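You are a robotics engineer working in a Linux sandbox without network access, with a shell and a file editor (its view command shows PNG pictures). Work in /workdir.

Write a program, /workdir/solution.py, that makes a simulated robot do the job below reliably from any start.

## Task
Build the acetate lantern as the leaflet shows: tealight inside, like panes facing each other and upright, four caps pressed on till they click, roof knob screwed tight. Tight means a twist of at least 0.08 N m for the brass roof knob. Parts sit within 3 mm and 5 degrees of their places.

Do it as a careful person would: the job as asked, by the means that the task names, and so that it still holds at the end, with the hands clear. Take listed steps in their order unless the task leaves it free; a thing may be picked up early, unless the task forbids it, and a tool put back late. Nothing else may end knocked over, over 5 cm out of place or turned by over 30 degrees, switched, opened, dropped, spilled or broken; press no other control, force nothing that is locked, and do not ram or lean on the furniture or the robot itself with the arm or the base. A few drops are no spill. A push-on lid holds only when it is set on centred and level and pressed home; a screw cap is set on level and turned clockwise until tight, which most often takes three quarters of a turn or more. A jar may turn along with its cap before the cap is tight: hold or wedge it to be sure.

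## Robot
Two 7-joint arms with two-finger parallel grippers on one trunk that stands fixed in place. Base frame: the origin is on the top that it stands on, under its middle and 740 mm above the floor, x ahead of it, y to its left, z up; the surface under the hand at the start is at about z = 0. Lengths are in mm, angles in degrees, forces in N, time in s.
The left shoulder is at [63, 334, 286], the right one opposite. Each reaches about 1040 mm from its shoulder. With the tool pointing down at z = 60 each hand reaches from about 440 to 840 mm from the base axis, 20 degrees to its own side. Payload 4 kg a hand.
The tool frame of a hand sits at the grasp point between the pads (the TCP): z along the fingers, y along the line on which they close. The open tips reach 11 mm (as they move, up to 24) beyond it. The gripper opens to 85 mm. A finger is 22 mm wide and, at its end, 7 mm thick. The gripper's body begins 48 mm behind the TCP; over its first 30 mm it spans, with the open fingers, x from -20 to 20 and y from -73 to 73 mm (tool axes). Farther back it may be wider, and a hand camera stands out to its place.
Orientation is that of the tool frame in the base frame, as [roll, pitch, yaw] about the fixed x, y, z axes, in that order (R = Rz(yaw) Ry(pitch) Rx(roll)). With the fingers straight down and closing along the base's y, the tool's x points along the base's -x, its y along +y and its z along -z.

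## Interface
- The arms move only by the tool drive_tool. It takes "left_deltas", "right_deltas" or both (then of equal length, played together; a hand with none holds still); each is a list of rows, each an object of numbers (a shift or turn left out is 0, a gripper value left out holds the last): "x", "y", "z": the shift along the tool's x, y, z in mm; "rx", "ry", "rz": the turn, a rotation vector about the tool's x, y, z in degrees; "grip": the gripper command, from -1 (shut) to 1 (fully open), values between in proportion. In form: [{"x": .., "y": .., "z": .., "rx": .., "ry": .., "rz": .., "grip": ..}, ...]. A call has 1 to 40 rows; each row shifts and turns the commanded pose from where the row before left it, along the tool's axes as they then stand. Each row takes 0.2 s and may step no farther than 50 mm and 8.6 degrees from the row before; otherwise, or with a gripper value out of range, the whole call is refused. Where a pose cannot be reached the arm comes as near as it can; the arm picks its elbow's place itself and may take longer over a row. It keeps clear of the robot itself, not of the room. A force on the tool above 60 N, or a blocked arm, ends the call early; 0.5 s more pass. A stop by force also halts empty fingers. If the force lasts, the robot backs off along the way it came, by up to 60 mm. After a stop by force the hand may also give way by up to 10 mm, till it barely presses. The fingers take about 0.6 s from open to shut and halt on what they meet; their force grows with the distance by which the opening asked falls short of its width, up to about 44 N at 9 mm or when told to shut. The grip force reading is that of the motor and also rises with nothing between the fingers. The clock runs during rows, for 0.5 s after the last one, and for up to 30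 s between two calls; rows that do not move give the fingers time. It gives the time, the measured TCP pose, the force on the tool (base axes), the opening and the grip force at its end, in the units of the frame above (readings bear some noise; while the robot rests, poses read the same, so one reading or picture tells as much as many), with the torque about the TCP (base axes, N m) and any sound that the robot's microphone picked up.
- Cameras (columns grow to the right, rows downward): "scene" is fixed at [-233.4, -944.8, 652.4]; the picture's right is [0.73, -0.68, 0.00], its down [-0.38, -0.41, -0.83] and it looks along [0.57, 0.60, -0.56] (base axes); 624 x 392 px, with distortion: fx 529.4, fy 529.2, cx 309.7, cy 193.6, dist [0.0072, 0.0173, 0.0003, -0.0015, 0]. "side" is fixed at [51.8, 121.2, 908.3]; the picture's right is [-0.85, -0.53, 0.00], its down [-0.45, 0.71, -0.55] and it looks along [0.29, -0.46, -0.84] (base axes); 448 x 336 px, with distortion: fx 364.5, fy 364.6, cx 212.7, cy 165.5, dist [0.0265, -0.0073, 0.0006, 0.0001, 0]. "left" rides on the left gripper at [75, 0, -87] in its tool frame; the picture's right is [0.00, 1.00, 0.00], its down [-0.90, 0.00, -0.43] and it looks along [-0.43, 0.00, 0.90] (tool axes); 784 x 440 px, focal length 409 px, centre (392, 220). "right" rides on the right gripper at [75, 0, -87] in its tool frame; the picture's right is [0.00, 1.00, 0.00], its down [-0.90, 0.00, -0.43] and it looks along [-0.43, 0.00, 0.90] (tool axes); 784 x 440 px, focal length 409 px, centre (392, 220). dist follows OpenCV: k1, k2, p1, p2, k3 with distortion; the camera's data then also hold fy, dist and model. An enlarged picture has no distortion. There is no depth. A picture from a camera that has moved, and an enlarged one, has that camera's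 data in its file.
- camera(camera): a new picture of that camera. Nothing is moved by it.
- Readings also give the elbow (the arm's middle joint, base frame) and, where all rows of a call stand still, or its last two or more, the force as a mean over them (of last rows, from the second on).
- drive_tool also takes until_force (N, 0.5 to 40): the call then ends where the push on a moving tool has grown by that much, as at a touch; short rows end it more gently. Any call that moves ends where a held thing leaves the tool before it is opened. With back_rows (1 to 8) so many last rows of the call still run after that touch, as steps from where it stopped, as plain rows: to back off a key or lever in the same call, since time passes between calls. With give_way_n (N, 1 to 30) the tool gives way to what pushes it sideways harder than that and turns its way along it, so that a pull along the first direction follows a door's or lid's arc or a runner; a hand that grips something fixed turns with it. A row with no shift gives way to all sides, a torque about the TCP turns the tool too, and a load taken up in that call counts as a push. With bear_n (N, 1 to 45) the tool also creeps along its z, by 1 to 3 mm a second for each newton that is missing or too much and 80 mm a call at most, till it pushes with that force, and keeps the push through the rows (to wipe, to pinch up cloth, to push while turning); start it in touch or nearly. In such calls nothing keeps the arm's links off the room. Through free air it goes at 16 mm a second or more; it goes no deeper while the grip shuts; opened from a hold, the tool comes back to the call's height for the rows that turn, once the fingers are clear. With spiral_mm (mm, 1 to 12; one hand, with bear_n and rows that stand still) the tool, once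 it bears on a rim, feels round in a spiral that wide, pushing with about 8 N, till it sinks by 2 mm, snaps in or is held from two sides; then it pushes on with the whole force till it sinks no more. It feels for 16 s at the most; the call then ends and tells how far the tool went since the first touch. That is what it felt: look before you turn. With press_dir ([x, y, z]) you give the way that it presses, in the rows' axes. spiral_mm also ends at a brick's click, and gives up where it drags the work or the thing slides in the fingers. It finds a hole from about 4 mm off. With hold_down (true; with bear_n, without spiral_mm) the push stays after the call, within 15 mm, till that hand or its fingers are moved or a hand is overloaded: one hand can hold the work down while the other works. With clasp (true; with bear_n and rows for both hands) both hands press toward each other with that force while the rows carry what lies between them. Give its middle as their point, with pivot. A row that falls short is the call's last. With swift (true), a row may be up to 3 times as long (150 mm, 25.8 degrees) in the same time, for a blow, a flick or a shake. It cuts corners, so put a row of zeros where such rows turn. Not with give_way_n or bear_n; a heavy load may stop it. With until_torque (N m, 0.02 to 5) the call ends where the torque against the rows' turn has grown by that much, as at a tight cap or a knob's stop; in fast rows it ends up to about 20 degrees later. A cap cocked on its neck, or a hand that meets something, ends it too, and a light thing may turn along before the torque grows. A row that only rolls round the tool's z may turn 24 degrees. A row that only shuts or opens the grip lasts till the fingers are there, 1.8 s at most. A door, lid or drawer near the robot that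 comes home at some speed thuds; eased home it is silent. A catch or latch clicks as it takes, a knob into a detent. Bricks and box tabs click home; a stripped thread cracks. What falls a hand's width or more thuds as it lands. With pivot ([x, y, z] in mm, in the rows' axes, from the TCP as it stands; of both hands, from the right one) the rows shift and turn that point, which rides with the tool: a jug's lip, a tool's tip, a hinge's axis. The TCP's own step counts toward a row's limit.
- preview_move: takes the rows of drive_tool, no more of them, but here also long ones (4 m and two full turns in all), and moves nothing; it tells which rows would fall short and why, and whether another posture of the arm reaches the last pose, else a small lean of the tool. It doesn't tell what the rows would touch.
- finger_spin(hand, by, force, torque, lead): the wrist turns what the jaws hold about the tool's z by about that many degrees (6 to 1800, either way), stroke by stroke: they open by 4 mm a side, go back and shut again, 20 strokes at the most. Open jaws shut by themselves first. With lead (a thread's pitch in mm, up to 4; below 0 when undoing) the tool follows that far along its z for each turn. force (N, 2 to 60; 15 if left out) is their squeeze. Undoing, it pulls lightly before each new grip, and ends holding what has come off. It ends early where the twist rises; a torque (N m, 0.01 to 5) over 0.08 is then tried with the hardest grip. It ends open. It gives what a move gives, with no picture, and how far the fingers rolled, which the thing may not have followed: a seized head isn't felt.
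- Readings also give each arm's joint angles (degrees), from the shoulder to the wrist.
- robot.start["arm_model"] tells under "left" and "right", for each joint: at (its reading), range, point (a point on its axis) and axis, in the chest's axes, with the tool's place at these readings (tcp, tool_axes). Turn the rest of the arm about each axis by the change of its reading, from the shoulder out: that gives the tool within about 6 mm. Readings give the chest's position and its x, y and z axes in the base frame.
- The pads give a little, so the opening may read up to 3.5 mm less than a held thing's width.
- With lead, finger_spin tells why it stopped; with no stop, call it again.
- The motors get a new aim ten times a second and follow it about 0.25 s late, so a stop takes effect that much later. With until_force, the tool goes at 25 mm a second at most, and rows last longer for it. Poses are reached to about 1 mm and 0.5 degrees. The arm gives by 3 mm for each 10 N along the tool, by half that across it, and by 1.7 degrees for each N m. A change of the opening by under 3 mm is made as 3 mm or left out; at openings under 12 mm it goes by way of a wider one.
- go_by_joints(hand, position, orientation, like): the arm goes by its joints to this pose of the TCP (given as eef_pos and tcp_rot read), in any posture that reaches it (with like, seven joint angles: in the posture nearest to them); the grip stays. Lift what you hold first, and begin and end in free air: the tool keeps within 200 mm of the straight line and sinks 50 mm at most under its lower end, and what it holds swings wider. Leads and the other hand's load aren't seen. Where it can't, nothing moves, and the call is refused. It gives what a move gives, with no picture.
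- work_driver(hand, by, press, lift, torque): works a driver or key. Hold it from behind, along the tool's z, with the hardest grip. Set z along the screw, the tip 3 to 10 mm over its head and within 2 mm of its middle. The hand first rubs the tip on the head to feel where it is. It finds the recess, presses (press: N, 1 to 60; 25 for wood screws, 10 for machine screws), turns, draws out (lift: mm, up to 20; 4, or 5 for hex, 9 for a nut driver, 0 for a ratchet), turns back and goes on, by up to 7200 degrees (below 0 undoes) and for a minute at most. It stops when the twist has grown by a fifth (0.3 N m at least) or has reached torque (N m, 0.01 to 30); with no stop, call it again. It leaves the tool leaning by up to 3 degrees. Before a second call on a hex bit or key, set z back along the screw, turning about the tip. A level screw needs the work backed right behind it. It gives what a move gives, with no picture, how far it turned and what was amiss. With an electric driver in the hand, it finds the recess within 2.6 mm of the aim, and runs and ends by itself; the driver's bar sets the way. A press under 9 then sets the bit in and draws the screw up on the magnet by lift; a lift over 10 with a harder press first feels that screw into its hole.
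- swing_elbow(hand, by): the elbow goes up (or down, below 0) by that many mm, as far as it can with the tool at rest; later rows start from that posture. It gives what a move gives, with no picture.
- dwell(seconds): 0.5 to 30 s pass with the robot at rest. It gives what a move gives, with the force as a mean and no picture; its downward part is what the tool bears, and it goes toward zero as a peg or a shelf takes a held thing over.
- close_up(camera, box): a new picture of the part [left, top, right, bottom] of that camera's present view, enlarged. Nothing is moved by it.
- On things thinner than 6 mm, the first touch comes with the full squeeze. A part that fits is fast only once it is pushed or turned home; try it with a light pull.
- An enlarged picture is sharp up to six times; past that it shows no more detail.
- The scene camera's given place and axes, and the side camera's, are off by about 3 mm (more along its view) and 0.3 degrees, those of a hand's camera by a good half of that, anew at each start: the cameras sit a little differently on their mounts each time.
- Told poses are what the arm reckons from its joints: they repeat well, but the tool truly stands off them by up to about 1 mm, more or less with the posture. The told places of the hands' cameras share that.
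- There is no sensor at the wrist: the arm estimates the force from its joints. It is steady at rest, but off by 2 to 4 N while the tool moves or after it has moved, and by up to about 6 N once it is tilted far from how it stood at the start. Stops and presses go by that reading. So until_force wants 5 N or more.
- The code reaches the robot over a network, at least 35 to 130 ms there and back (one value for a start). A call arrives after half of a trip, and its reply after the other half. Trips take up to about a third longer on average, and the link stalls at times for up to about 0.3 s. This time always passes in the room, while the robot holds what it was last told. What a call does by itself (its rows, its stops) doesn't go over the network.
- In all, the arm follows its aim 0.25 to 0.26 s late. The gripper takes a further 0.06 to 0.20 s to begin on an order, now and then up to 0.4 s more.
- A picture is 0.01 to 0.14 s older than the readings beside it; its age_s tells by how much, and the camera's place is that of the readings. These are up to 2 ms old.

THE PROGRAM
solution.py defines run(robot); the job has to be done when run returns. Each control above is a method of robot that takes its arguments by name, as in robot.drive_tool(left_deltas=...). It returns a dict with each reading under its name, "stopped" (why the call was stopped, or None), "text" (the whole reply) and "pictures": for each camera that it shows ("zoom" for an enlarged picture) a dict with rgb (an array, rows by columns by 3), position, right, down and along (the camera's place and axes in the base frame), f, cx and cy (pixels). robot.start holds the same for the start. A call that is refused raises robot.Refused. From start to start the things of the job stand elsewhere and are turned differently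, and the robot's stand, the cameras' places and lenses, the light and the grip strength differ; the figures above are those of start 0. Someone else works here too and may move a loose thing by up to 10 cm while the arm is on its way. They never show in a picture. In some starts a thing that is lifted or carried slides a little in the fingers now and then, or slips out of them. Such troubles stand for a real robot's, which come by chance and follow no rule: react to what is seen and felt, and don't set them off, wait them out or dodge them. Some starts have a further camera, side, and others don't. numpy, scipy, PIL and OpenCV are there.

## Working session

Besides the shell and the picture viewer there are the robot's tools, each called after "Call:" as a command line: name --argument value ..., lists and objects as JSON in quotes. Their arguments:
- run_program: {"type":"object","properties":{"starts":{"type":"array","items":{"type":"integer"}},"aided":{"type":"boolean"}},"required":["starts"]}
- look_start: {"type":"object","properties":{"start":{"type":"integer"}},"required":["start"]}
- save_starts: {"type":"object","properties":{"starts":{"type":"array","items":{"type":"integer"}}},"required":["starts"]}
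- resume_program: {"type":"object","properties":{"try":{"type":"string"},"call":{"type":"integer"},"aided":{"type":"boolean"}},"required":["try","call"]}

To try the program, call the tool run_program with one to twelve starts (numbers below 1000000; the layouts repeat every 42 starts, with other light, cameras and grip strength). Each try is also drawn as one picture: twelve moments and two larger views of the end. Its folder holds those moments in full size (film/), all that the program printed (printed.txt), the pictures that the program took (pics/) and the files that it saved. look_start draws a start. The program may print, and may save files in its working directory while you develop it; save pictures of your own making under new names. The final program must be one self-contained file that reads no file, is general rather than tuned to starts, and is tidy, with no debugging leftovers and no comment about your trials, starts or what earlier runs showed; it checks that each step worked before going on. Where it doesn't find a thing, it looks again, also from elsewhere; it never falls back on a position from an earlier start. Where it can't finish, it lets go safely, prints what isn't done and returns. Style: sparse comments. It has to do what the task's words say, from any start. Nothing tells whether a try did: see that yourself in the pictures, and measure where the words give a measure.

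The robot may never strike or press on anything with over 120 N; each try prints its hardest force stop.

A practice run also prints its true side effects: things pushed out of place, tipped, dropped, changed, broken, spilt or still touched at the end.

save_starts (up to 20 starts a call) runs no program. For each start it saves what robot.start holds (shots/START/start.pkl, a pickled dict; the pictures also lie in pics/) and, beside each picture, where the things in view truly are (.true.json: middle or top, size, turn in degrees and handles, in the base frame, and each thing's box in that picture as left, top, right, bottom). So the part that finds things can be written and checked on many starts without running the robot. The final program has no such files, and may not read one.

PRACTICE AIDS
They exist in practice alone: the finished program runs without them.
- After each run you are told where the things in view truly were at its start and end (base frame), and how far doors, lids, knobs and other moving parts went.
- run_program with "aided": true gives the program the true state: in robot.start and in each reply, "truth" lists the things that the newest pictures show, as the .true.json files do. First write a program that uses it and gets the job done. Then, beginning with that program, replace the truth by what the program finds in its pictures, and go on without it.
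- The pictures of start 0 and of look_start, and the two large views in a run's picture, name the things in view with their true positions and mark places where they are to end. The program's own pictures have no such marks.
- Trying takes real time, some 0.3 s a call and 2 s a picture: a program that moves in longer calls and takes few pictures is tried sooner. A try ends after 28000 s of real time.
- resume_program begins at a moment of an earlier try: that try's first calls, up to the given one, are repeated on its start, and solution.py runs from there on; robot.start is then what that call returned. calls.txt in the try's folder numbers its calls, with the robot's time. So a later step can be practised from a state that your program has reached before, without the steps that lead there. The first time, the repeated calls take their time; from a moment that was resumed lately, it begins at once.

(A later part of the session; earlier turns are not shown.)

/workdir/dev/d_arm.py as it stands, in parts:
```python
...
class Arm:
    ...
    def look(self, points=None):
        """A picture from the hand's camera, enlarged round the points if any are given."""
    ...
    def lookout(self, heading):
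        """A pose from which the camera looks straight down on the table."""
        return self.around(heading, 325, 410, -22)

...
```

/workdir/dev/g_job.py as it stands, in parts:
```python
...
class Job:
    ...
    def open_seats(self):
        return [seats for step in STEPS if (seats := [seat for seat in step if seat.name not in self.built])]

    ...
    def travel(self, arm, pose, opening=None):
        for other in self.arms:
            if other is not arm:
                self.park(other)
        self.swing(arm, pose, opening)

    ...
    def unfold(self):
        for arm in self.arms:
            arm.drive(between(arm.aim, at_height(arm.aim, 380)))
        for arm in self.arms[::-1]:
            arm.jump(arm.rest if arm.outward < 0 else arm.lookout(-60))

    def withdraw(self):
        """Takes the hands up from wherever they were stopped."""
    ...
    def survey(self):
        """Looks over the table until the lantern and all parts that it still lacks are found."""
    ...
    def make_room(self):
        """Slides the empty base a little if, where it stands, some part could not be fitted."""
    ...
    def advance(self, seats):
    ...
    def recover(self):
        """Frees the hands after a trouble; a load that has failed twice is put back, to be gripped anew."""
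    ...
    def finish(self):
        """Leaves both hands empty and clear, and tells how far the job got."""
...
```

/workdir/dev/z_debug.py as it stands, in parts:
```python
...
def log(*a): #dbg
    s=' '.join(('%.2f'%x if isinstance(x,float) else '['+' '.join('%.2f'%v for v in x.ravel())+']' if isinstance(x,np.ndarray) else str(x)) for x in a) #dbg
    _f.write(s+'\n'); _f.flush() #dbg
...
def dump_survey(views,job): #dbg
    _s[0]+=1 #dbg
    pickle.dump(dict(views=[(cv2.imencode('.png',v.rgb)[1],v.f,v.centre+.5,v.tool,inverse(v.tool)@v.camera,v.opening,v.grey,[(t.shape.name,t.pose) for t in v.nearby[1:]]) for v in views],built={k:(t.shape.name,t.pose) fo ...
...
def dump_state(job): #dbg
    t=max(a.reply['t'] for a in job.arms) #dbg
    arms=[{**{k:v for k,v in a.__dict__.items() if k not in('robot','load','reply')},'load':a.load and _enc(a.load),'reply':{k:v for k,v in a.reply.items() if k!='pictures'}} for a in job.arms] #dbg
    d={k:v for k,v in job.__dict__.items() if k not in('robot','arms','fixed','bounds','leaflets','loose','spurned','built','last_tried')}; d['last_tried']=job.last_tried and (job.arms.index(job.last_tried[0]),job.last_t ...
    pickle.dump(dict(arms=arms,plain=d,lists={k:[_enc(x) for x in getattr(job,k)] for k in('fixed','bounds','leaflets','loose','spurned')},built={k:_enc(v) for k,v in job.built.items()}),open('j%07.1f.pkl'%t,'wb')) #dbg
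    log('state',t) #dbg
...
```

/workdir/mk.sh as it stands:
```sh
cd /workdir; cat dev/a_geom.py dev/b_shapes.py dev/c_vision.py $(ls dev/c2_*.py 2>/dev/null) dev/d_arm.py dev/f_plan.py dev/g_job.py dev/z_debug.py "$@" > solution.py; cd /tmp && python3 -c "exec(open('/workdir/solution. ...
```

```bash
cd /workdir; cat dev/d_arm.py dev/f_plan.py
```

```text
# ---------------------------------------------------------------- arms

def least_width(shape):
    """The fingers read less than this only when they do not hold the part."""
    return max(shape.hold.width - 4.5, 0.7)


class Arm:
    """One arm: its reach, its commanded pose, its moves and its camera."""

    def __init__(self, robot, name):
        self.robot, self.name = robot, name
        model = robot.start["arm_model"][name]
        points = np.array(model["point"]) + robot.start["chest position"]
        self.shoulder = np.array([*points[0][:2], points[1][2]])
        self.upper, self.fore = norm(points[3] - points[1]), norm(points[5] - points[3])
        self.reach_of_hand = norm(np.array(model["tcp"]) - model["point"][5])
        self.sense = -np.sign(model["axis"][0][2])
        self.outward = np.sign(self.shoulder[1])
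        self.load, self.held = None, None       # what the fingers hold, and its pose in the tool's frame
        self.origin, self.setbacks = None, 0    # where the load was taken, and how often it has failed since
        self.clicked, self.opening = False, 85
        self.read(robot.start)
        self.aim, self.mount, self.grey = self.pose, MOUNT, None
        self.calibrate(robot.start["pictures"][name])

    def read(self, reply):
        self.reply = reply
        self.pose = rigid(reply[self.name + "_eef_pos"])
        self.pose[:3, :3] = Rotation.from_euler("xyz", reply[self.name + "_tcp_rot"], degrees=True).as_matrix()
        self.width = reply[self.name + "_width"]
        self.joints = reply[self.name + "_joint angles"]
        self.force = np.array(reply[self.name + "_ft_force"]) #dbg
        self.clicked |= bool(re.search("heard:.*(snap|click)", reply["text"]))
        for m in re.findall("heard:.*", reply["text"]): log("HEARD", m, "t", reply["t"]) #dbg
        if self.load:
            self.load.pose = self.pose @ self.held
        return reply

    def calibrate(self, picture):
        """Finds how the camera sits on its mount from the open fingers' edges."""
        pads = Thing(OPEN_PADS, self.pose)
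        if fit([pads], [View(picture, self.pose, MOUNT, self.width)], (1.5, 1.5, 2.5, 0.2, 0.2, 0.2), {0: 4, 1: 4, 2: 6},
               frame=self.pose @ rigid(MOUNT[:3, 3]), nearby=0) > 0.7:
            self.mount = inverse(pads.pose) @ self.pose @ MOUNT

    def look(self, points=None):
        """A picture from the hand's camera, enlarged round the points if any are given."""
        self.read(self.robot.dwell(seconds=0.5))
        picture = None
        if points is not None:
            local = carry(inverse(self.pose @ self.mount), points)
            pixels = np.clip(PICTURE / 2 + FOCAL * local[:, :2] / np.maximum(local[:, 2:], 1), 0, PICTURE)
            size = PICTURE * max(0.2, ((np.ptp(pixels, axis=0) + 24) / PICTURE).max())
            if size[0] < 0.9 * PICTURE[0]:
                corner = np.clip((pixels.min(0) + pixels.max(0) - size) / 2, 0, PICTURE - size)
                reply = self.robot.close_up(camera=self.name, box=[int(v) for v in (*corner, *(corner + size))])
                picture = reply["pictures"]["zoom"]
        picture = picture or self.robot.camera(camera=self.name)["pictures"][self.name]
        return View(picture, self.pose, self.mount, self.width, self.grey, self.load)

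    def posture(self, pose):
        """Joint angles with the elbow straight up, or None beyond the arm's length."""
        wrist = pose[:3, 3] - self.reach_of_hand * pose[:3, 2] - self.shoulder
        span = norm(wrist)
        if not self.upper - self.fore < span < self.upper + self.fore:
            return None
        elbow = np.arccos((span ** 2 - self.upper ** 2 - self.fore ** 2) / (2 * self.upper * self.fore))
        pitch = np.arccos(wrist[2] / span) - np.arcsin(self.fore * np.sin(elbow) / span)
        heading = np.arctan2(wrist[1], wrist[0])
        m = Rotation.from_euler("ZY", [heading, pitch + elbow]).as_matrix().T @ pose[:3, :3]
        return np.degrees([-heading, pitch, 0, elbow, -np.arctan2(m[1, 2], m[0, 2]),
                           np.arccos(np.clip(m[2, 2], -1, 1)), np.arctan2(-m[2, 1], m[2, 0])])

    def slack(self, pose):
        """Degrees left to the nearest end of a joint's comfortable range; below 0 if out of reach."""
        q = self.posture(pose)
        if q is None:
            return -90.0
        return min(142 - q[3], q[3] - 24, 110 - q[5], q[5] - 14, 152 - abs(q[6]), 135 - abs(q[0]))

    def around(self, heading, radius, height, lean=0.0):
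        angle = np.radians(heading)
        return tool_pose((*(self.shoulder[:2] + radius * np.array([np.cos(angle), np.sin(angle)])), height),
                         heading, lean)

    def lookout(self, heading):
        """A pose from which the camera looks straight down on the table."""
        return self.around(heading, 325, 410, -22)

    @property
    def rest(self):
        """A pose with the upper arm upright and the forearm turned away from the other arm."""
        return self.around(46 * self.outward, 370, 400)

    @property
    def parked(self):
        return norm((self.aim - self.rest)[:3, 3]) < 25

    def rows(self, poses, opening=None):
        rows, before = [], self.aim
        for pose in poses:
            step = inverse(before) @ pose
            rows.append(dict(zip(("x", "y", "z", "rx", "ry", "rz"), map(float, [*step[:3, 3], *turn_of(step)]))))
            before = pose
        if opening is not None:
            rows[0]["grip"] = float(np.clip(opening / 42.5 - 1, -1, 1))
        return rows

    def drive(self, poses, opening=None, **options):
        """Plays the poses as rows; tells why it stopped, or None."""
        self.opening = self.opening if opening is None else opening
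        for first in range(0, len(poses), 40):
            batch = poses[first:first + 40]
            reply = self.read(self.robot.drive_tool(**{self.name + "_deltas": self.rows(batch, opening)}, **options))
            stopped = reply["stopped"] or ("out of reach" if "out of reach" in reply["text"] else None)
            if stopped == "out of reach": log("SHORT", re.findall(".*out of reach.*", reply["text"]), np.array(self.joints)) #dbg
            if stopped and "row's line" in stopped:
                way = batch[-1][:3, 3] - self.aim[:3, 3]
                way /= norm(way) + 1e-9
                self.aim = shifted(batch[-1], way * (way @ (self.pose[:3, 3] - batch[-1][:3, 3])))
            elif stopped:
                log("STOP", stopped) #dbg
                self.aim = self.pose
            else:
                self.aim = batch[-1]
            if self.load and ("left the tool" in (stopped or "") or self.width < least_width(self.load.shape)):
                log("SLIP", self.load.shape.name, self.load.place, "t", reply["t"], "width", self.width) #dbg
                name, self.load = self.load.shape.name, None
                raise Trouble(f"the {name} slipped out of the {self.name} hand")
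            if stopped:
                return stopped
        return None

    def settle(self, share):
        """Rows add up small errors, so in free air the aim is drawn towards the measured pose."""
        if norm((self.pose - self.aim)[:3, 3]) > 3: log("MISS", self.name, ps(inverse(self.aim) @ self.pose), np.array(self.joints)) #dbg
        self.aim = blend(self.aim, self.pose, share)

    def follow(self, poses, opening=None):
        """Moves through free air."""
        far = norm((poses[-1] - self.aim)[:3, 3]) > 120
        if stopped := self.drive(poses, opening):
            kind = Trouble if stopped == "out of reach" else Collision
            raise kind(f"the {self.name} arm did not get there ({stopped})")
        self.settle(0.8 if far else 0.45)

    def move(self, pose, opening=None, step=45.0):
        self.follow(between(self.aim, pose, step), opening)

    def feel(self, pose, force, step=5.0):
        """Moves until it touches something; tells whether it did."""
        return self.drive(between(self.aim, pose, step), until_force=force) is not None

    def correct(self, pose):
        """Takes out what the arm stands off a pose."""
        self.settle(0.8)
        self.move(pose)

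    def ease(self):
        """Takes back the push that is left after a touch."""
        if self.pose[2, 3] > self.aim[2, 3] + 0.8:
            self.drive(between(self.aim, at_height(self.aim, self.pose[2, 3] - 0.4)))

    def grip(self, opening):
        self.drive([self.aim], opening)
        return self.width

    def jump(self, pose):
        """Goes to a pose by the joints and so takes up the elbow-up posture."""
        like = self.posture(pose) * [self.sense, 1, 1, 1, self.sense, 1, self.sense]
        angles = Rotation.from_matrix(pose[:3, :3]).as_euler("xyz", degrees=True)
        with contextlib.suppress(self.robot.Refused):
            self.read(self.robot.go_by_joints(hand=self.name, position=pose[:3, 3].tolist(),
                                              orientation=angles.tolist(), like=like.tolist()))
        self.aim = self.pose

    def straighten(self):
        """Takes back the elbow's drift, which would bring the shoulder's joints to their stops."""
        if abs(self.joints[2]) > 25:
            was = self.joints[2] #dbg
            self.read(self.robot.swing_elbow(hand=self.name, by=300))
            if abs(self.joints[2]) > 45: log("elbow", was, np.array(self.joints)) #dbg
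        if abs(self.joints[2]) > 65 and self.aim[2, 3] > 370 and self.slack(self.aim) > 0:
            self.jump(self.aim)

    def eased(self, pose):
        """The nearest pose with the hand upright and the arm half bent."""
        offset = pose[:2, 3] - self.shoulder[:2]
        place = self.shoulder[:2] + offset * np.clip(norm(offset), 380, 460) / norm(offset)
        return tool_pose((*place, pose[2, 3]), yaw_of(pose))

    def arc(self, start, end):
        """Poses that swing round the shoulder from start to end without passing the wrist's stop."""
        def polar(pose):
            offset = pose[:2, 3] - self.shoulder[:2]
            heading = np.degrees(np.arctan2(offset[1], offset[0]))
            roll = (self.posture(pose) if self.posture(pose) is not None else np.zeros(7))[6]
            twist = wrap(heading - yaw_of(pose) - roll) + roll
            return np.array([heading, norm(offset), pose[2, 3], twist, lean_of(pose)])

        def place(heading, radius, height, twist, lean):
            return tool_pose(self.around(heading, radius, height)[:3, 3], heading - twist, lean)

        a, b = polar(start), polar(end)
        cants = inverse(place(*a)) @ start, inverse(place(*b)) @ end
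        for count in range(1, 99):
            poses = [place(*(a + (b - a) * i / count)) @ blend(*cants, i / count) for i in range(count + 1)]
            if abs(b[3] - a[3]) < 30 * count and all(len(between(p, q)) == 1 for p, q in zip(poses, poses[1:])):
                return poses[1:]
        raise Trouble("no way round the shoulder")


# ---------------------------------------------------------------- planning

LEANS = (0, 8, -8, 15, -15, 22, -22, 30, -30)
STEEP = (38, -38, 46, -46, 54, -54)


def grasp_pose(hold, lean, side):
    """The tool's pose in a part's frame, with the finger tips' lowest corner at the hold's height."""
    edge = 11.0 if lean >= 0 else -11.0
    corner = (edge * max(0.35, 1 - abs(lean) / 35), side * hold.offset, hold.tips)
    return tool_pose(corner, 0, lean) @ rigid((-edge, 0, -finger_tip(hold.width)))


def likenesses(shape, pose):
    """The poses in which a part looks the same."""
    return [pose @ upright(0, 0, 0, yaw) for yaw in range(0, 360, shape.symmetry or 20)]


def gap(a, b, enough=12.0):
    """Distance between two things, counted up to enough."""
    least = enough
    for solid, other in ((a, b), (b, a)):
        points = carry(inverse(solid.pose) @ other.pose, other.shape.skin)
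        corners = solid.shape.corners
        points = points[((points > corners.min(0) - enough) & (points < corners.max(0) + enough)).all(1)]
        if len(points):
            least = min([least] + [body.distance(points).min() for body in solid.shape.solids])
    return least


def clearance(body, obstacles):
    """How near a thing comes to any of the obstacles, counted up to 12 mm."""
    low, high = body.corners.min(0) - 12, body.corners.max(0) + 12
    return min([12.0] + [gap(body, thing) for thing in obstacles
                         if (thing.corners.min(0) < high).all() and (thing.corners.max(0) > low).all()])


def headroom(things):
    """A height at which a load passes over these things, even if it has slid in the fingers."""
    return 25 + max([60.0] + [thing.corners[:, 2].max() for thing in things])


def seat_leans(shape):
    """The leans of the hand with which a part can be fitted; the knob is turned about the hand's axis."""
    return (0,) if shape is KNOB else LEANS


def lying_hold(part):
    """How a part that has fallen over is gripped: across its waist, from above."""
    width = 2 * part.shape.corners[:, 1].max()
    waist = carry(part.pose, UP * part.shape.hold.waist)[2] - part.corners[:, 2].min()
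    return Hold(width, min(85, width + 16), max(1.5, waist - 12))


Stance = collections.namedtuple("Stance", "cost pose way")
Plan = collections.namedtuple("Plan", "cost arm part hold grasp source goal")


class Planner:
    """Weighs the ways to take parts and set them down among the things as they now stand."""

    def __init__(self, arms, obstacles, clutter, shunned, bold=False):
        self.arms, self.obstacles, self.clutter, self.shunned = arms, obstacles, clutter, shunned
        self.least_slack, self.least_room = (-2.5, 0.2) if bold else (0.0, 1.2)
        self.top = headroom(thing for thing in obstacles if thing.shape.colour)

    def crowding(self, tool, opening):
        """The share of the hand's lowest points that are over something other than the table or a known thing."""
        points = carry(tool, hand(opening).skin)
        cells = cell_of(points[points[:, 2] < 35])
        return self.clutter[tuple(cells.T)].sum() / (len(cells) + 1)

    def stance(self, arm, part, poses, grasp, opening=None, aslant=False):
        """Of a part's poses, the one at which the hand comes down most easily; None if there is none.

        With aslant the hand may also come along its own axis.
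        """
        opening = round(opening or part.shape.hold.opening)
        obstacles = [thing for thing in self.obstacles if thing is not part]
        ranked = []
        for pose in poses:
            tool = pose @ grasp
            if arm.slack(tool) < self.least_slack or carry(tool, hand(opening).corners)[:, 2].min() < -0.5:
                continue
            cost = abs(arm.posture(tool)[6]) / 150 + 25 * self.crowding(tool, opening)
            cost += sum(3 + 4 * (norm(turn_of(inverse(bad) @ tool)) < 18) for name, bad in self.shunned
                        if name == arm.name and apart(tool, bad) < 25)
            for way in [UP] + [tool[:3, 2] / tool[2, 2]] * bool(aslant and tilt_of(tool) > 12):
                slack = min(arm.slack(tool), arm.slack(shifted(tool, way * max(0, self.top - pose[2, 3]))))
                if slack > self.least_slack:
                    ranked.append(Stance(cost + 60 / (slack + 3) + norm(way - UP) * 3, pose, way))
        best = None
        for cost, pose, way in sorted(ranked, key=lambda entry: entry.cost):
            if best and cost > best.cost:
                break
            free = 12.0
            for height in (0, 20, 45, 80, 120, self.top - pose[2, 3]):
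                lifted = shifted(pose, way * max(0, height))
                free = min(free, clearance(Thing(hand(opening), lifted @ grasp), obstacles))
                if height > 20:
                    free = min(free, 4 + clearance(Thing(part.shape, lifted), [t for t in obstacles if not t.shape.colour]))
                if free < self.least_room:
                    break
            else:
                cost += 8 / free - 8 / 12
                if best is None or cost < best.cost:
                    best = Stance(cost, pose, way)
        return best

    def carries(self, parts, goals, leans=LEANS):
        """For each part and each goal, the easiest way to bring it there with one grip: {(i, j): Plan}."""
        shape, plans = parts[0].shape, {}
        for lean, arm, side in itertools.product(leans, self.arms, (1, -1) if shape.hold.offset else (0,)):
            effort = abs(lean) / 8 + (0.5 if arm.parked else 0)
            pairs = [(i, j) for i in range(len(parts)) for j in range(len(goals))
                     if (i, j) not in plans or plans[i, j].cost > effort + 3]
            grasp = grasp_pose(shape.hold, lean, side)
            sources = {i: self.stance(arm, parts[i], likenesses(shape, levelled(parts[i].pose)), grasp,
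                                      aslant=shape.height < 70) for i in {i for i, _ in pairs}}
            targets = {j: self.stance(arm, parts[0], likenesses(shape, goals[j]), grasp)
                       for j in {j for i, j in pairs if sources[i]}}
            for i, j in pairs:
                if sources[i] and targets[j]:
                    cost = effort + sources[i].cost + targets[j].cost
                    if (i, j) not in plans or cost < plans[i, j].cost:
                        plans[i, j] = Plan(cost, arm, parts[i], shape.hold, grasp, sources[i], j)
        return plans

    def pairing(self, parts, goals):
        """The carry to begin with when every part is to reach a goal of its own; None if none is possible."""
        plans = self.carries(parts, goals, seat_leans(parts[0].shape))
        costs = [[plans[i, j].cost if (i, j) in plans else 200 for j in range(len(goals))] for i in range(len(parts))]
        chosen = [plans[pair] for pair in zip(*linear_sum_assignment(costs)) if pair in plans]
        return max(chosen, key=lambda plan: plan.cost if plan.cost < 12 else -plan.cost, default=None)

    def spots(self, shape, count=10):
        """Poses on the bare table with room for a part and the fingers, spread over where the arms work well."""
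        free = (~self.clutter).astype(np.uint8)
        for thing in self.obstacles:
            free[::2, ::2][thing.distance(CHART[::2, ::2] + UP * 8) < 0] = 0
        room = cv2.distanceTransform(np.pad(free, 1), cv2.DIST_L2, 3)[1:-1, 1:-1] * CELL
        wide = (room > shape.radius + 28) & (abs(CHART[..., 0] - 325) < 175)

        def awkwardness(place):
            slacks = [arm.slack(tool_pose(place + UP * 20, np.degrees(np.arctan2(*(place - arm.shoulder)[1::-1]))))
                      for arm in self.arms]
            return abs(place[1]) / 60 - min(max(slacks), 25) - min(room[tuple(cell_of(place))], 110) / 6

        spots = []
        for place in sorted(CHART[::10, ::10][wide[::10, ::10]], key=awkwardness):
            if len(spots) < count and all(norm(place - other[:3, 3]) > 70 for other in spots):
                spots.append(upright(*place))
        return spots

    def stages(self, shape, goals):
        """Spots from which a part can be brought to one of the goals, the best first."""
        stand_ins = [Thing(shape, spot) for spot in self.spots(shape) if shape not in PANES.values()]
        plans = self.carries(stand_ins, goals, seat_leans(shape)).values() if stand_ins else []
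        return [thing.pose for thing in dict.fromkeys(plan.part for plan in sorted(plans, key=lambda p: p.cost))][:6]

    def staging(self, parts, goals):
        """A carry to a spot, for parts that cannot get to their goals with one grip."""
        plans = self.carries(parts, self.stages(parts[0].shape, goals), LEANS + STEEP).values()
        return min((plan._replace(goal=None) for plan in plans), key=lambda plan: plan.cost, default=None)

    def release(self, arm, part, held, opening, spots):
        """Where to let go of a part so that it comes out as near upright as can be: a stance and its tilt."""
        axis = held[:3, 2]
        ideal = -np.degrees(np.arctan2(axis[0], -axis[2]))
        for short in np.arange(0, 1 if part.shape is POST else 101, 10):
            lean = ideal - np.sign(ideal) * short
            if not -72 < lean < 55:
                continue
            pose = tool_pose((0, 0, 0), 0, lean) @ held
            lowest = carry(pose, part.shape.corners)[:, 2].min()
            floor = min(lowest, carry(pose @ inverse(held), hand(round(opening)).corners)[:, 2].min())
            pose = shifted(pose, -np.r_[carry(pose, UP * part.shape.hold.waist)[:2], floor])
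            for spot in spots * bool(lowest - floor < 6):
                poses = [spot @ upright(0, 0, 0, yaw) @ pose for yaw in range(0, 360, 30)]
                if target := self.stance(arm, part, poses, inverse(held), opening):
                    return target, short
        return None, None

    def righting(self, part, spots):
        """The grip on a fallen part by which it can be turned farthest towards upright."""
        hold, frame, plans = lying_hold(part), footing(part), []
        for lean, arm, yaw in itertools.product((0, 15, 30, -15, -30, -45), self.arms, (0, 180)):
            grasp = grasp_pose(hold, lean, 0)
            source = self.stance(arm, part, [frame @ upright(0, 0, 0, yaw)], grasp, hold.opening, aslant=True)
            if source:
                target, tilt = self.release(arm, part, inverse(source.pose @ grasp) @ part.pose, hold.opening, spots)
                if target:
                    cost = abs(lean) / 8 + source.cost + target.cost + max(0, tilt - 20) / 2 + tilt / 10
                    plans.append(Plan(cost, arm, part, hold, grasp, source, None))
        return min(plans, key=lambda plan: plan.cost, default=None)

    def rehearse(self, base, place, steps):
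        """The cost of the hardest carry of the job, with the base moved to that place."""
        things, worst = [thing for thing in self.obstacles if thing is not base] + [Thing(BASE, place)], 0.0
        for seats in steps:
            shape, goals = seats[0].shape, [place @ seat.pose for seat in seats]
            parts = [thing for thing in things if thing.shape is shape and not thing.fallen]
            while parts and goals:
                planner = Planner(self.arms, things, self.clutter, [])
                plan = planner.pairing(parts, goals) or planner.staging(parts, goals)
                if plan is None:
                    return np.inf
                parts.remove(plan.part)
                things[things.index(plan.part)] = Thing(shape, goals.pop(plan.goal or 0))
                worst = max(worst, plan.cost * (plan.goal is not None))
        return worst

    def better_place(self, base, steps):
        """A place near by to which the base can slide, if the job cannot be done where it stands; else None."""
        if self.rehearse(base, base.pose, steps) < np.inf:
            return None
        others = [thing for thing in self.obstacles if thing is not base]
        least, places = min(6.0, clearance(base, others) - 0.5), []
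        for reach, heading, yaw in itertools.product((0, 25, 45, 75), range(0, 360, 30), (0, 25, -25)):
            place = shifted(base.pose @ upright(0, 0, 0, yaw), carry(upright(0, 0, 0, heading), (reach, 0, 0)))
            way = [Thing(BASE, blend(base.pose, place, share)) for share in (0.3, 0.6, 1)]
            if (reach or not heading) and all(clearance(thing, others) > least for thing in way):
                room = min(apart(thing.pose, place) for thing in others if thing.shape in (ARM_BASE, POLE))
                places.append((room - 60 * (reach > 45) - abs(yaw) / 10, 5 * (reach > 45) + abs(yaw) / 15, place))
        costs = [(self.rehearse(base, place, steps) + effort, place)
                 for _, effort, place in sorted(places, key=lambda entry: -entry[0])[:8]]
        log("   places", np.array([[c, *ps(inverse(base.pose) @ p)[[0, 1, 5]]] for c, p in costs])) #dbg
        cost, place = min(costs, key=lambda entry: entry[0], default=(np.inf, None))
        return place if cost < np.inf else None
```

```bash
cd /workdir; cat dev/z_debug.py dev/ld.py; cat stat.sh; cat show.py
```

```text
import pickle, time, os, glob, warnings #dbg
warnings.filterwarnings("ignore", message="Gimbal") #dbg
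np.set_printoptions(precision=2, suppress=True, linewidth=170) #dbg
def ps(T): return np.r_[T[:3,3],Rotation.from_matrix(T[:3,:3]).as_euler('xyz',degrees=True)] #dbg
_n=[0]; _f=open('log.txt','w') #dbg
def log(*a): #dbg
    s=' '.join(('%.2f'%x if isinstance(x,float) else '['+' '.join('%.2f'%v for v in x.ravel())+']' if isinstance(x,np.ndarray) else str(x)) for x in a) #dbg
    _f.write(s+'\n'); _f.flush() #dbg
def debug(tag,views,things,others,*info): #dbg
    views=views if isinstance(views,list) else [views] #dbg
    for k,view in enumerate(views): #dbg
        _n[0]+=1 #dbg
        pickle.dump(dict(tag=tag,png=cv2.imencode('.png',view.rgb)[1],f=view.f,c=view.centre+.5,tool=view.tool,mount=inverse(view.tool)@view.camera,opening=view.opening,grey=view.grey,things=[(t.shape.name,t.pose) for t in things],others=[(t.shape.name,t.pose) for t in others if t not in things]),open('d%03d.pkl'%_n[0],'wb')) #dbg
    log(' ',_n[0],tag,things[0].shape.name if things else '',*info) #dbg
_s=[0] #dbg
def dump_survey(views,job): #dbg
    _s[0]+=1 #dbg
    pickle.dump(dict(views=[(cv2.imencode('.png',v.rgb)[1],v.f,v.centre+.5,v.tool,inverse(v.tool)@v.camera,v.opening,v.grey,[(t.shape.name,t.pose) for t in v.nearby[1:]]) for v in views],built={k:(t.shape.name,t.pose) for k,t in job.built.items()},loads=[a.load.shape.name for a in job.arms if a.load]),open('s%02d.pkl'%_s[0],'wb')) #dbg
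def _shapes(): return {s.name:s for s in [v for v in globals().values() if isinstance(v,Shape)]+list(PANES.values())} #dbg
def _enc(t): return (t.shape.name,t.pose,np.ptp(t.shape.corners[:,1])) #dbg
def _dec(e): return leaflet(e[1][1,3]-e[2]/2,e[1][1,3]+e[2]/2) if e[0]=='leaflet' else Thing(_shapes()[e[0]],e[1]) #dbg
def dump_state(job): #dbg
    t=max(a.reply['t'] for a in job.arms) #dbg
    arms=[{**{k:v for k,v in a.__dict__.items() if k not in('robot','load','reply')},'load':a.load and _enc(a.load),'reply':{k:v for k,v in a.reply.items() if k!='pictures'}} for a in job.arms] #dbg
    d={k:v for k,v in job.__dict__.items() if k not in('robot','arms','fixed','bounds','leaflets','loose','spurned','built','last_tried')}; d['last_tried']=job.last_tried and (job.arms.index(job.last_tried[0]),job.last_tried[1].name) #dbg
    pickle.dump(dict(arms=arms,plain=d,lists={k:[_enc(x) for x in getattr(job,k)] for k in('fixed','bounds','leaflets','loose','spurned')},built={k:_enc(v) for k,v in job.built.items()}),open('j%07.1f.pkl'%t,'wb')) #dbg
    log('state',t) #dbg
def load_state(f,robot): #dbg
    d=pickle.load(open(f,'rb')); job=Job.__new__(Job); job.robot=robot; job.__dict__.update(d['plain']); job.arms=[] #dbg
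    for k,v in d['lists'].items(): setattr(job,k,[_dec(e) for e in v]) #dbg
    job.built={k:_dec(e) for k,e in d['built'].items()} #dbg
    for e in d['arms']: #dbg
        a=Arm.__new__(Arm); a.__dict__.update({k:v for k,v in e.items() if k!='parked'}); a.robot=robot; a.load=e['load'] and _dec(e['load']); job.arms.append(a) #dbg
    lt=job.__dict__.get('last_tried'); job.last_tried=lt and (job.arms[lt[0]],next(s for st in STEPS for s in st if s.name==lt[1])) #dbg
    return job #dbg
def resumed(robot): #dbg
    if robot.start['t']<1: return False #dbg
    cfg=open('/workdir/resume.txt').read() #dbg
    folder,code=cfg.split('\n',1) #dbg
    f=min(glob.glob('/workdir/runs/%s/j*.pkl'%folder),key=lambda f:abs(float(os.path.basename(f)[1:-4])-robot.start['t'])) #dbg
    log('resume',f,robot.start['t']) #dbg
    exec(code,dict(globals(),job=load_state(f,robot),robot=robot)) #dbg
    return True #dbg
_drive=Arm.drive; _inject=dict(at=None,when=None) #dbg
def _dropping(self,poses,opening=None,**options): #dbg
    if self.load and _inject['at'] is None and _inject['when']: #dbg
        d=_inject['when'](self); _inject['at']=self.reply['t']+d if d is not None else np.inf #dbg
    if not self.load: _inject['at']=None #dbg
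    if self.load and _inject['at'] is not None and self.reply['t']+0.2*len(poses)>_inject['at']: #dbg
        k=int(np.clip((_inject['at']-self.reply['t'])/0.2,0,len(poses)-1)); part=self.load #dbg
        rows=self.rows(poses[:min(k+2,40)]); rows[min(k,len(rows)-1)]['grip']=float((self.width+9)/42.5-1) #dbg
        self.read(self.robot.drive_tool(**{self.name+'_deltas':rows},**options)); self.aim=self.pose #dbg
        log('INJECT',part.shape.name,part.place,'t',self.reply['t']); self.load=None; _inject['at']=None #dbg
        self.read(self.robot.dwell(seconds=1)); self.opening=0 #dbg
        raise Trouble(f"the {part.shape.name} slipped out of the {self.name} hand") #dbg
    return _drive(self,poses,opening,**options) #dbg
Arm.drive=_dropping #dbg
def scripted(robot): #dbg
    if not os.path.exists('/workdir/script.txt'): return False #dbg
    exec(open('/workdir/script.txt').read(),dict(globals(),robot=robot,rng=np.random.default_rng(int(abs(robot.start['left_eef_pos'][0]*robot.start['right_eef_pos'][2]*100))))) #dbg
    return True #dbg
for f in 'a_geom b_shapes c_vision c2_find d_arm f_plan g_job dbg'.split(): exec(open(f'/workdir/dev/{f}.py').read())
os.chdir('/tmp'); exec(open('/workdir/dev/z_debug.py').read()); os.chdir('/workdir')
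def log(*a): print(*[round(x,2) if isinstance(x,float) else x for x in a])
def debug(*a): pass
def state(run,k=-1): return load_state(sorted(glob.glob(f'/workdir/runs/{run}/j*.pkl'))[k],None)
def survey_views(run,k=-1):
    d=pickle.load(open(sorted(glob.glob(f'/workdir/runs/{run}/s[0-9]*.pkl'))[k],'rb'))
    return [View(dict(rgb=cv2.imdecode(p,1),f=f,cx=c[0],cy=c[1]),T,M,o,g) for p,f,c,T,M,o,g,L in d['views']],d
# usage: stat.sh 033
for r in runs/$1_*; do [ -s $r/log.txt ] || continue; echo "$r tries: $(awk '/^==/{if(n)printf "%s%d ",k,n; k=substr($2,1,2); n=0} /^lower/&&($2>=10&&$2<=104)&&prev~/^sight/{n++} {prev=$1} END{printf "%s%d",k,n}' $r/log.txt) thumbs $(grep -c ^thumb $r/log.txt) $(grep END $r/log.txt) $(grep -h 'rose to' $r/log.txt | tail -1 | grep -o 'asked.*' | cut -c1-40)"; done
import sys
for f in 'a_geom b_shapes c_vision dbg'.split(): exec(open(f'/workdir/dev/{f}.py').read())
SH={s.name:s for s in [v for v in globals().values() if isinstance(v,Shape)]+list(PANES.values())}
def load(run,n):
    d=pickle.load(open(f'/workdir/runs/{run}/d{int(n):03d}.pkl','rb'))
    v=View(dict(rgb=cv2.imdecode(d['png'],1),f=d['f'],cx=d['c'][0],cy=d['c'][1]),d['tool'],d['mount'],d['opening'])
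    mk=lambda L:[Thing(SH[n],p) for n,p in L if n in SH]
    return v,mk(d['things']),mk(d['others']),d['tag']
if __name__=='__main__':
    cols,scale=int(sys.argv[1]),float(sys.argv[2]); ims=[]
    for a in sys.argv[3:]:
        if '_' in a: run=a; continue
        v,T,O,tag=load(run,a.strip('r')); im=draw(v,[] if 'r' in a else T,T+O); cv2.putText(im,f'{run} {a} {tag}',(4,16),0,.55,(0,255,255),1); ims.append(im)
    tile(ims,cols,scale=scale)
```

```bash
cd /workdir; grep -H "^SLIP\|^END" runs/0{2[5-9],3}*/log.txt | awk -F: '{a[$1]=a[$1]" | "$2} END{for(k in a) print k, a[k]}' | sort | grep SLIP | cut -c1-260; echo; ls runs | wc -l; grep -l "^END" runs/*/log.txt | wc -l; grep -h "^SLIP" runs/*/log.txt | awk '{print $2,$3}' | sed 's/ \[.*//' | sort | uniq -c
```

```text
runs/028_start16/log.txt  | SLIP post [241.44 31.58 36.30] t 150.70 width 0.00
runs/028_start24/log.txt  | SLIP tealight [267.00 -158.04 164.49] t 80.80 width 0.00 | SLIP roof [369.10 -300.46 175.50] t 1006.70 width 0.00
runs/028_start9/log.txt  | SLIP green pane [247.81 -2.60 152.19] t 365.10 width 0.00
runs/031_start17/log.txt  | SLIP post [173.06 -379.24 49.64] t 268.10 width 0.00 | END ['post 2', 'pane 1', 'pane 3', 'pane 2', 'pane 4', 'top frame', 'cap 1', 'cap 2', 'cap 3', 'cap 4', 'roof', 'knob']
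runs/031_start3/log.txt  | SLIP cap [411.97 -69.38 177.80] t 676.00 width 0.00 | END ['knob']
runs/033_start64/log.txt  | SLIP roof [280.15 301.46 177.10] t 757.80 width 0.00 | END []
runs/033_start67/log.txt  | SLIP cap [173.72 -196.67 171.20] t 559.60 width 0.00 | END []
runs/034_start94/log.txt  | SLIP top frame [427.78 8.93 20.12] t 472.40 width 0.00 | END []
runs/035_start158/log.txt  | SLIP post [255.66 -360.23 59.80] t 182.30 width 5.20 | END ['knob']
runs/036_start133/log.txt  | SLIP roof [284.55 -135.75 179.31] t 810.80 width 0.00 | END []
runs/036_start201/log.txt  | SLIP top frame [456.66 -347.15 173.32] t 559.90 width 0.00 | SLIP cap [290.93 -386.80 178.09] t 733.00 width 0.00 | SLIP cap [477.95 -137.51 186.40] t 863.30 width 0.00 | END ['cap 1', 'cap 3', 'cap 4', 'roof', 'knob']

111
54
      4 cap
      1 green pane
      3 post
      3 roof
      2 tealight
      2 top frame
```

```bash
cd /workdir; for f in $(grep -l "^SLIP" runs/*/log.txt); do awk -v f=$f '/^grip/{g=$NF} /^SLIP/{t=$(NF-2); print f, $0, "after grip", t-g, "prev:", substr(prev,1,40)} {if($1!="STOP")prev=$0}' $f; done | cut -c1-200; grep -n "SLIP" -A12 runs/035_start158/log.txt | cut -c1-200 | head -40; grep -n "SLIP" -A25 runs/031_start17/log.txt | cut -c1-200 | head -50
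```

```text
runs/023_start2/log.txt SLIP tealight [222.73 86.69 154.01] t 86.20 width 0.00 after grip 7.6 prev:   2 lantern base 0.99 [-0.13 -0.98 0.33 
runs/028_start16/log.txt SLIP post [241.44 31.58 36.30] t 150.70 width 0.00 after grip 9.9 prev:   10 lantern base 0.99 [0.97 -1.64 0.10 
runs/028_start24/log.txt SLIP tealight [267.00 -158.04 164.49] t 80.80 width 0.00 after grip 3.4 prev: HEARD heard: thud t 80.80
runs/028_start24/log.txt SLIP roof [369.10 -300.46 175.50] t 1006.70 width 0.00 after grip 3.9 prev: HEARD heard: thud t 1006.70
runs/028_start9/log.txt SLIP green pane [247.81 -2.60 152.19] t 365.10 width 0.00 after grip 107.8 prev: HEARD heard: thud t 365.10
runs/031_start17/log.txt SLIP post [173.06 -379.24 49.64] t 268.10 width 0.00 after grip 8.8 prev:   36 lantern base 0.96 [0.17 0.33 -0.17 
runs/031_start3/log.txt SLIP cap [411.97 -69.38 177.80] t 676.00 width 0.00 after grip 3.6 prev: HEARD heard: thud t 676.00
runs/033_start64/log.txt SLIP roof [280.15 301.46 177.10] t 757.80 width 0.00 after grip 2.8 prev: grip 20.00 err [0.37 0.19 -0.39 -0.17 0.
runs/033_start67/log.txt SLIP cap [173.72 -196.67 171.20] t 559.60 width 0.00 after grip 3.7 prev: HEARD heard: thud t 559.60
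runs/034_start94/log.txt SLIP top frame [427.78 8.93 20.12] t 472.40 width 0.00 after grip 1.3 prev: grip 30.80 err [-0.14 -0.45 -0.85 0.30 0
runs/035_start158/log.txt SLIP post [255.66 -360.23 59.80] t 182.30 width 5.20 after grip 6.9 prev:   20 lantern base 0.98 [-0.29 -0.66 0.15
runs/036_start133/log.txt SLIP roof [284.55 -135.75 179.31] t 810.80 width 0.00 after grip 4 prev: HEARD heard: thud t 810.80
runs/036_start201/log.txt SLIP top frame [456.66 -347.15 173.32] t 559.90 width 0.00 after grip 2.9 prev: grip 30.90 err [0.23 0.17 0.12 -0.05 -0.
runs/036_start201/log.txt SLIP cap [290.93 -386.80 178.09] t 733.00 width 0.00 after grip 4.2 prev: HEARD heard: thud t 733.00
runs/036_start201/log.txt SLIP cap [477.95 -137.51 186.40] t 863.30 width 0.00 after grip 14.8 prev:   140 load cap 0.00 [-0.00 0.00 0.00 0.0
93:SLIP post [255.66 -360.23 59.80] t 182.30 width 5.20
94-TROUBLE the post slipped out of the left hand
95-state 182.30
96-  21 lantern base 0.96 [0.40 0.26 0.05 0.00 0.00 0.14]
97-  23 lantern base 0.98 [-0.11 -0.12 0.13 0.00 0.00 -0.09]
98-  25 check post 0.90 0.86 [0.12 0.41 -0.19] [0.90 0.85 0.84]
99-   lantern [307.95 -402.75 0.17 0.00 0.00 6.97] 0.95
100-   lantern [307.95 -402.76 0.17 0.00 0.00 6.97] 0.95
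101-   lantern [471.88 -411.83 0.17 0.00 0.00 -0.00] 0.50
102-   lantern [385.47 -410.22 0.17 0.00 0.00 -4.36] 0.39
103-   cand pane rack [353.03 -598.73 0.00 0.00 -0.00 19.59] [0.89 0.59] 0.89 False
104-   cand pane rack [298.87 -335.32 -0.00 0.00 0.00 94.95] [0.63 0.33] 0.63 False
105-   cand pane rack [289.22 -621.45 0.00 0.00 -0.00 19.70] [0.58 0.28] 0.58 True
120:SLIP post [173.06 -379.24 49.64] t 268.10 width 0.00
121-TROUBLE the post slipped out of the right hand
122-state 268.10
123-   lantern [238.85 -400.47 -0.60 -0.00 0.00 28.33] 0.88
124-   lantern [238.81 -400.46 -0.60 -0.00 0.00 28.30] 0.88
125-   lantern [308.15 -361.98 -0.60 -0.00 0.00 29.27] 0.30
126-   cand pane rack [311.51 -590.64 -0.00 0.00 0.00 16.63] [0.90 0.62] 0.90 False
127-   cand pane rack [246.31 -610.15 -0.00 0.00 0.00 16.56] [0.68 0.38] 0.68 True
128-   cand pane rack [289.05 -266.41 -0.00 -0.00 -0.00 13.38] [0.64 0.50] 0.64 False
129-   cand pane rack [382.05 -569.33 -0.00 0.00 -0.00 17.01] [0.48 0.27] 0.48 True
130-   cand pane rack [235.71 -314.42 0.00 0.00 0.00 82.18] [0.36 0.29] 0.36 False
131-   cand post rack [284.29 -237.72 -0.00 -0.00 0.00 13.36] [1.00 0.89] 1.00 False
132-   cand post rack [360.65 -220.07 -0.00 -0.00 -0.00 12.88] [0.62 0.34] 0.62 True
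133-   cand post rack [508.85 192.41 -0.00 -0.00 0.00 85.33] [0.61 0.31] 0.61 False
134-   cand post rack [207.19 -255.98 -0.00 -0.00 0.00 13.29] [0.59 0.51] 0.59 True
135-   cand post rack [301.19 510.62 -0.00 0.00 0.00 -2.46] [0.46 0.35] 0.46 False
136-   cand green pane [239.51 -612.87 5.00 -0.00 0.00 106.36] [0.99 0.77] 0.99 False
137-   cand green pane [331.36 -585.37 5.00 -0.00 0.00 106.51] [0.87 0.64] 0.87 False
138-   cand red pane [285.30 -599.14 5.00 -0.00 0.00 106.63] [0.87 0.64] 0.87 False
139-   cand red pane [377.78 -571.51 5.00 -0.00 0.00 106.36] [0.83 0.66] 0.83 False
140-   cand green pane [285.30 -599.14 5.00 -0.00 0.00 106.63] [0.30 0.00] 0.30 True
141-   cand green pane [377.78 -571.51 5.00 -0.00 0.00 106.36] [0.30 0.00] 0.30 True
142-   cand red pane [239.51 -612.87 5.00 -0.00 0.00 106.36] [0.30 0.00] 0.30 True
143-   cand red pane [331.36 -585.37 5.00 -0.00 0.00 106.51] [0.30 0.00] 0.30 True
144-   cand post [305.00 -232.16 6.00 0.00 0.00 13.70] [0.44 0.14] 0.44 False
145-   cand post [353.44 -220.49 6.00 0.00 0.00 10.51] [0.43 0.21] 0.43 False
```

```bash
cd /workdir; cp script.txt dev/script_pane.txt; cat > script.txt <<'EOF'
job=Job(robot); job.unfold(); job.survey(); job.make_room()
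for k in range(1+int(rng.integers(0,3))):
    try: job.advance(job.open_seats()[0])
    except Trouble as e: log('TROUBLE',e); job.recover(); job.survey()
_inject['when']=lambda arm: rng.uniform(3,8.5)
for k in range(2):
    try: job.advance(job.open_seats()[0])
    except Trouble as e: log('TROUBLE',e); job.withdraw()
    v=robot.camera(camera='scene')
    log('TRUTH',[t for t in v.get('truth',[]) if 'post' in t['name'] or 'tealight' in t['name']])
views=[]
for headings in ((-60,-20,20,60),(40,0,-40,-85)):
  for arm in job.arms:
    for h in headings:
        job.travel(arm,arm.lookout(h),85); views.append(arm.look())
dump_survey(views,job); dump_state(job)
job.finish()
EOF
sh mk.sh
```

```text
(no output)
```

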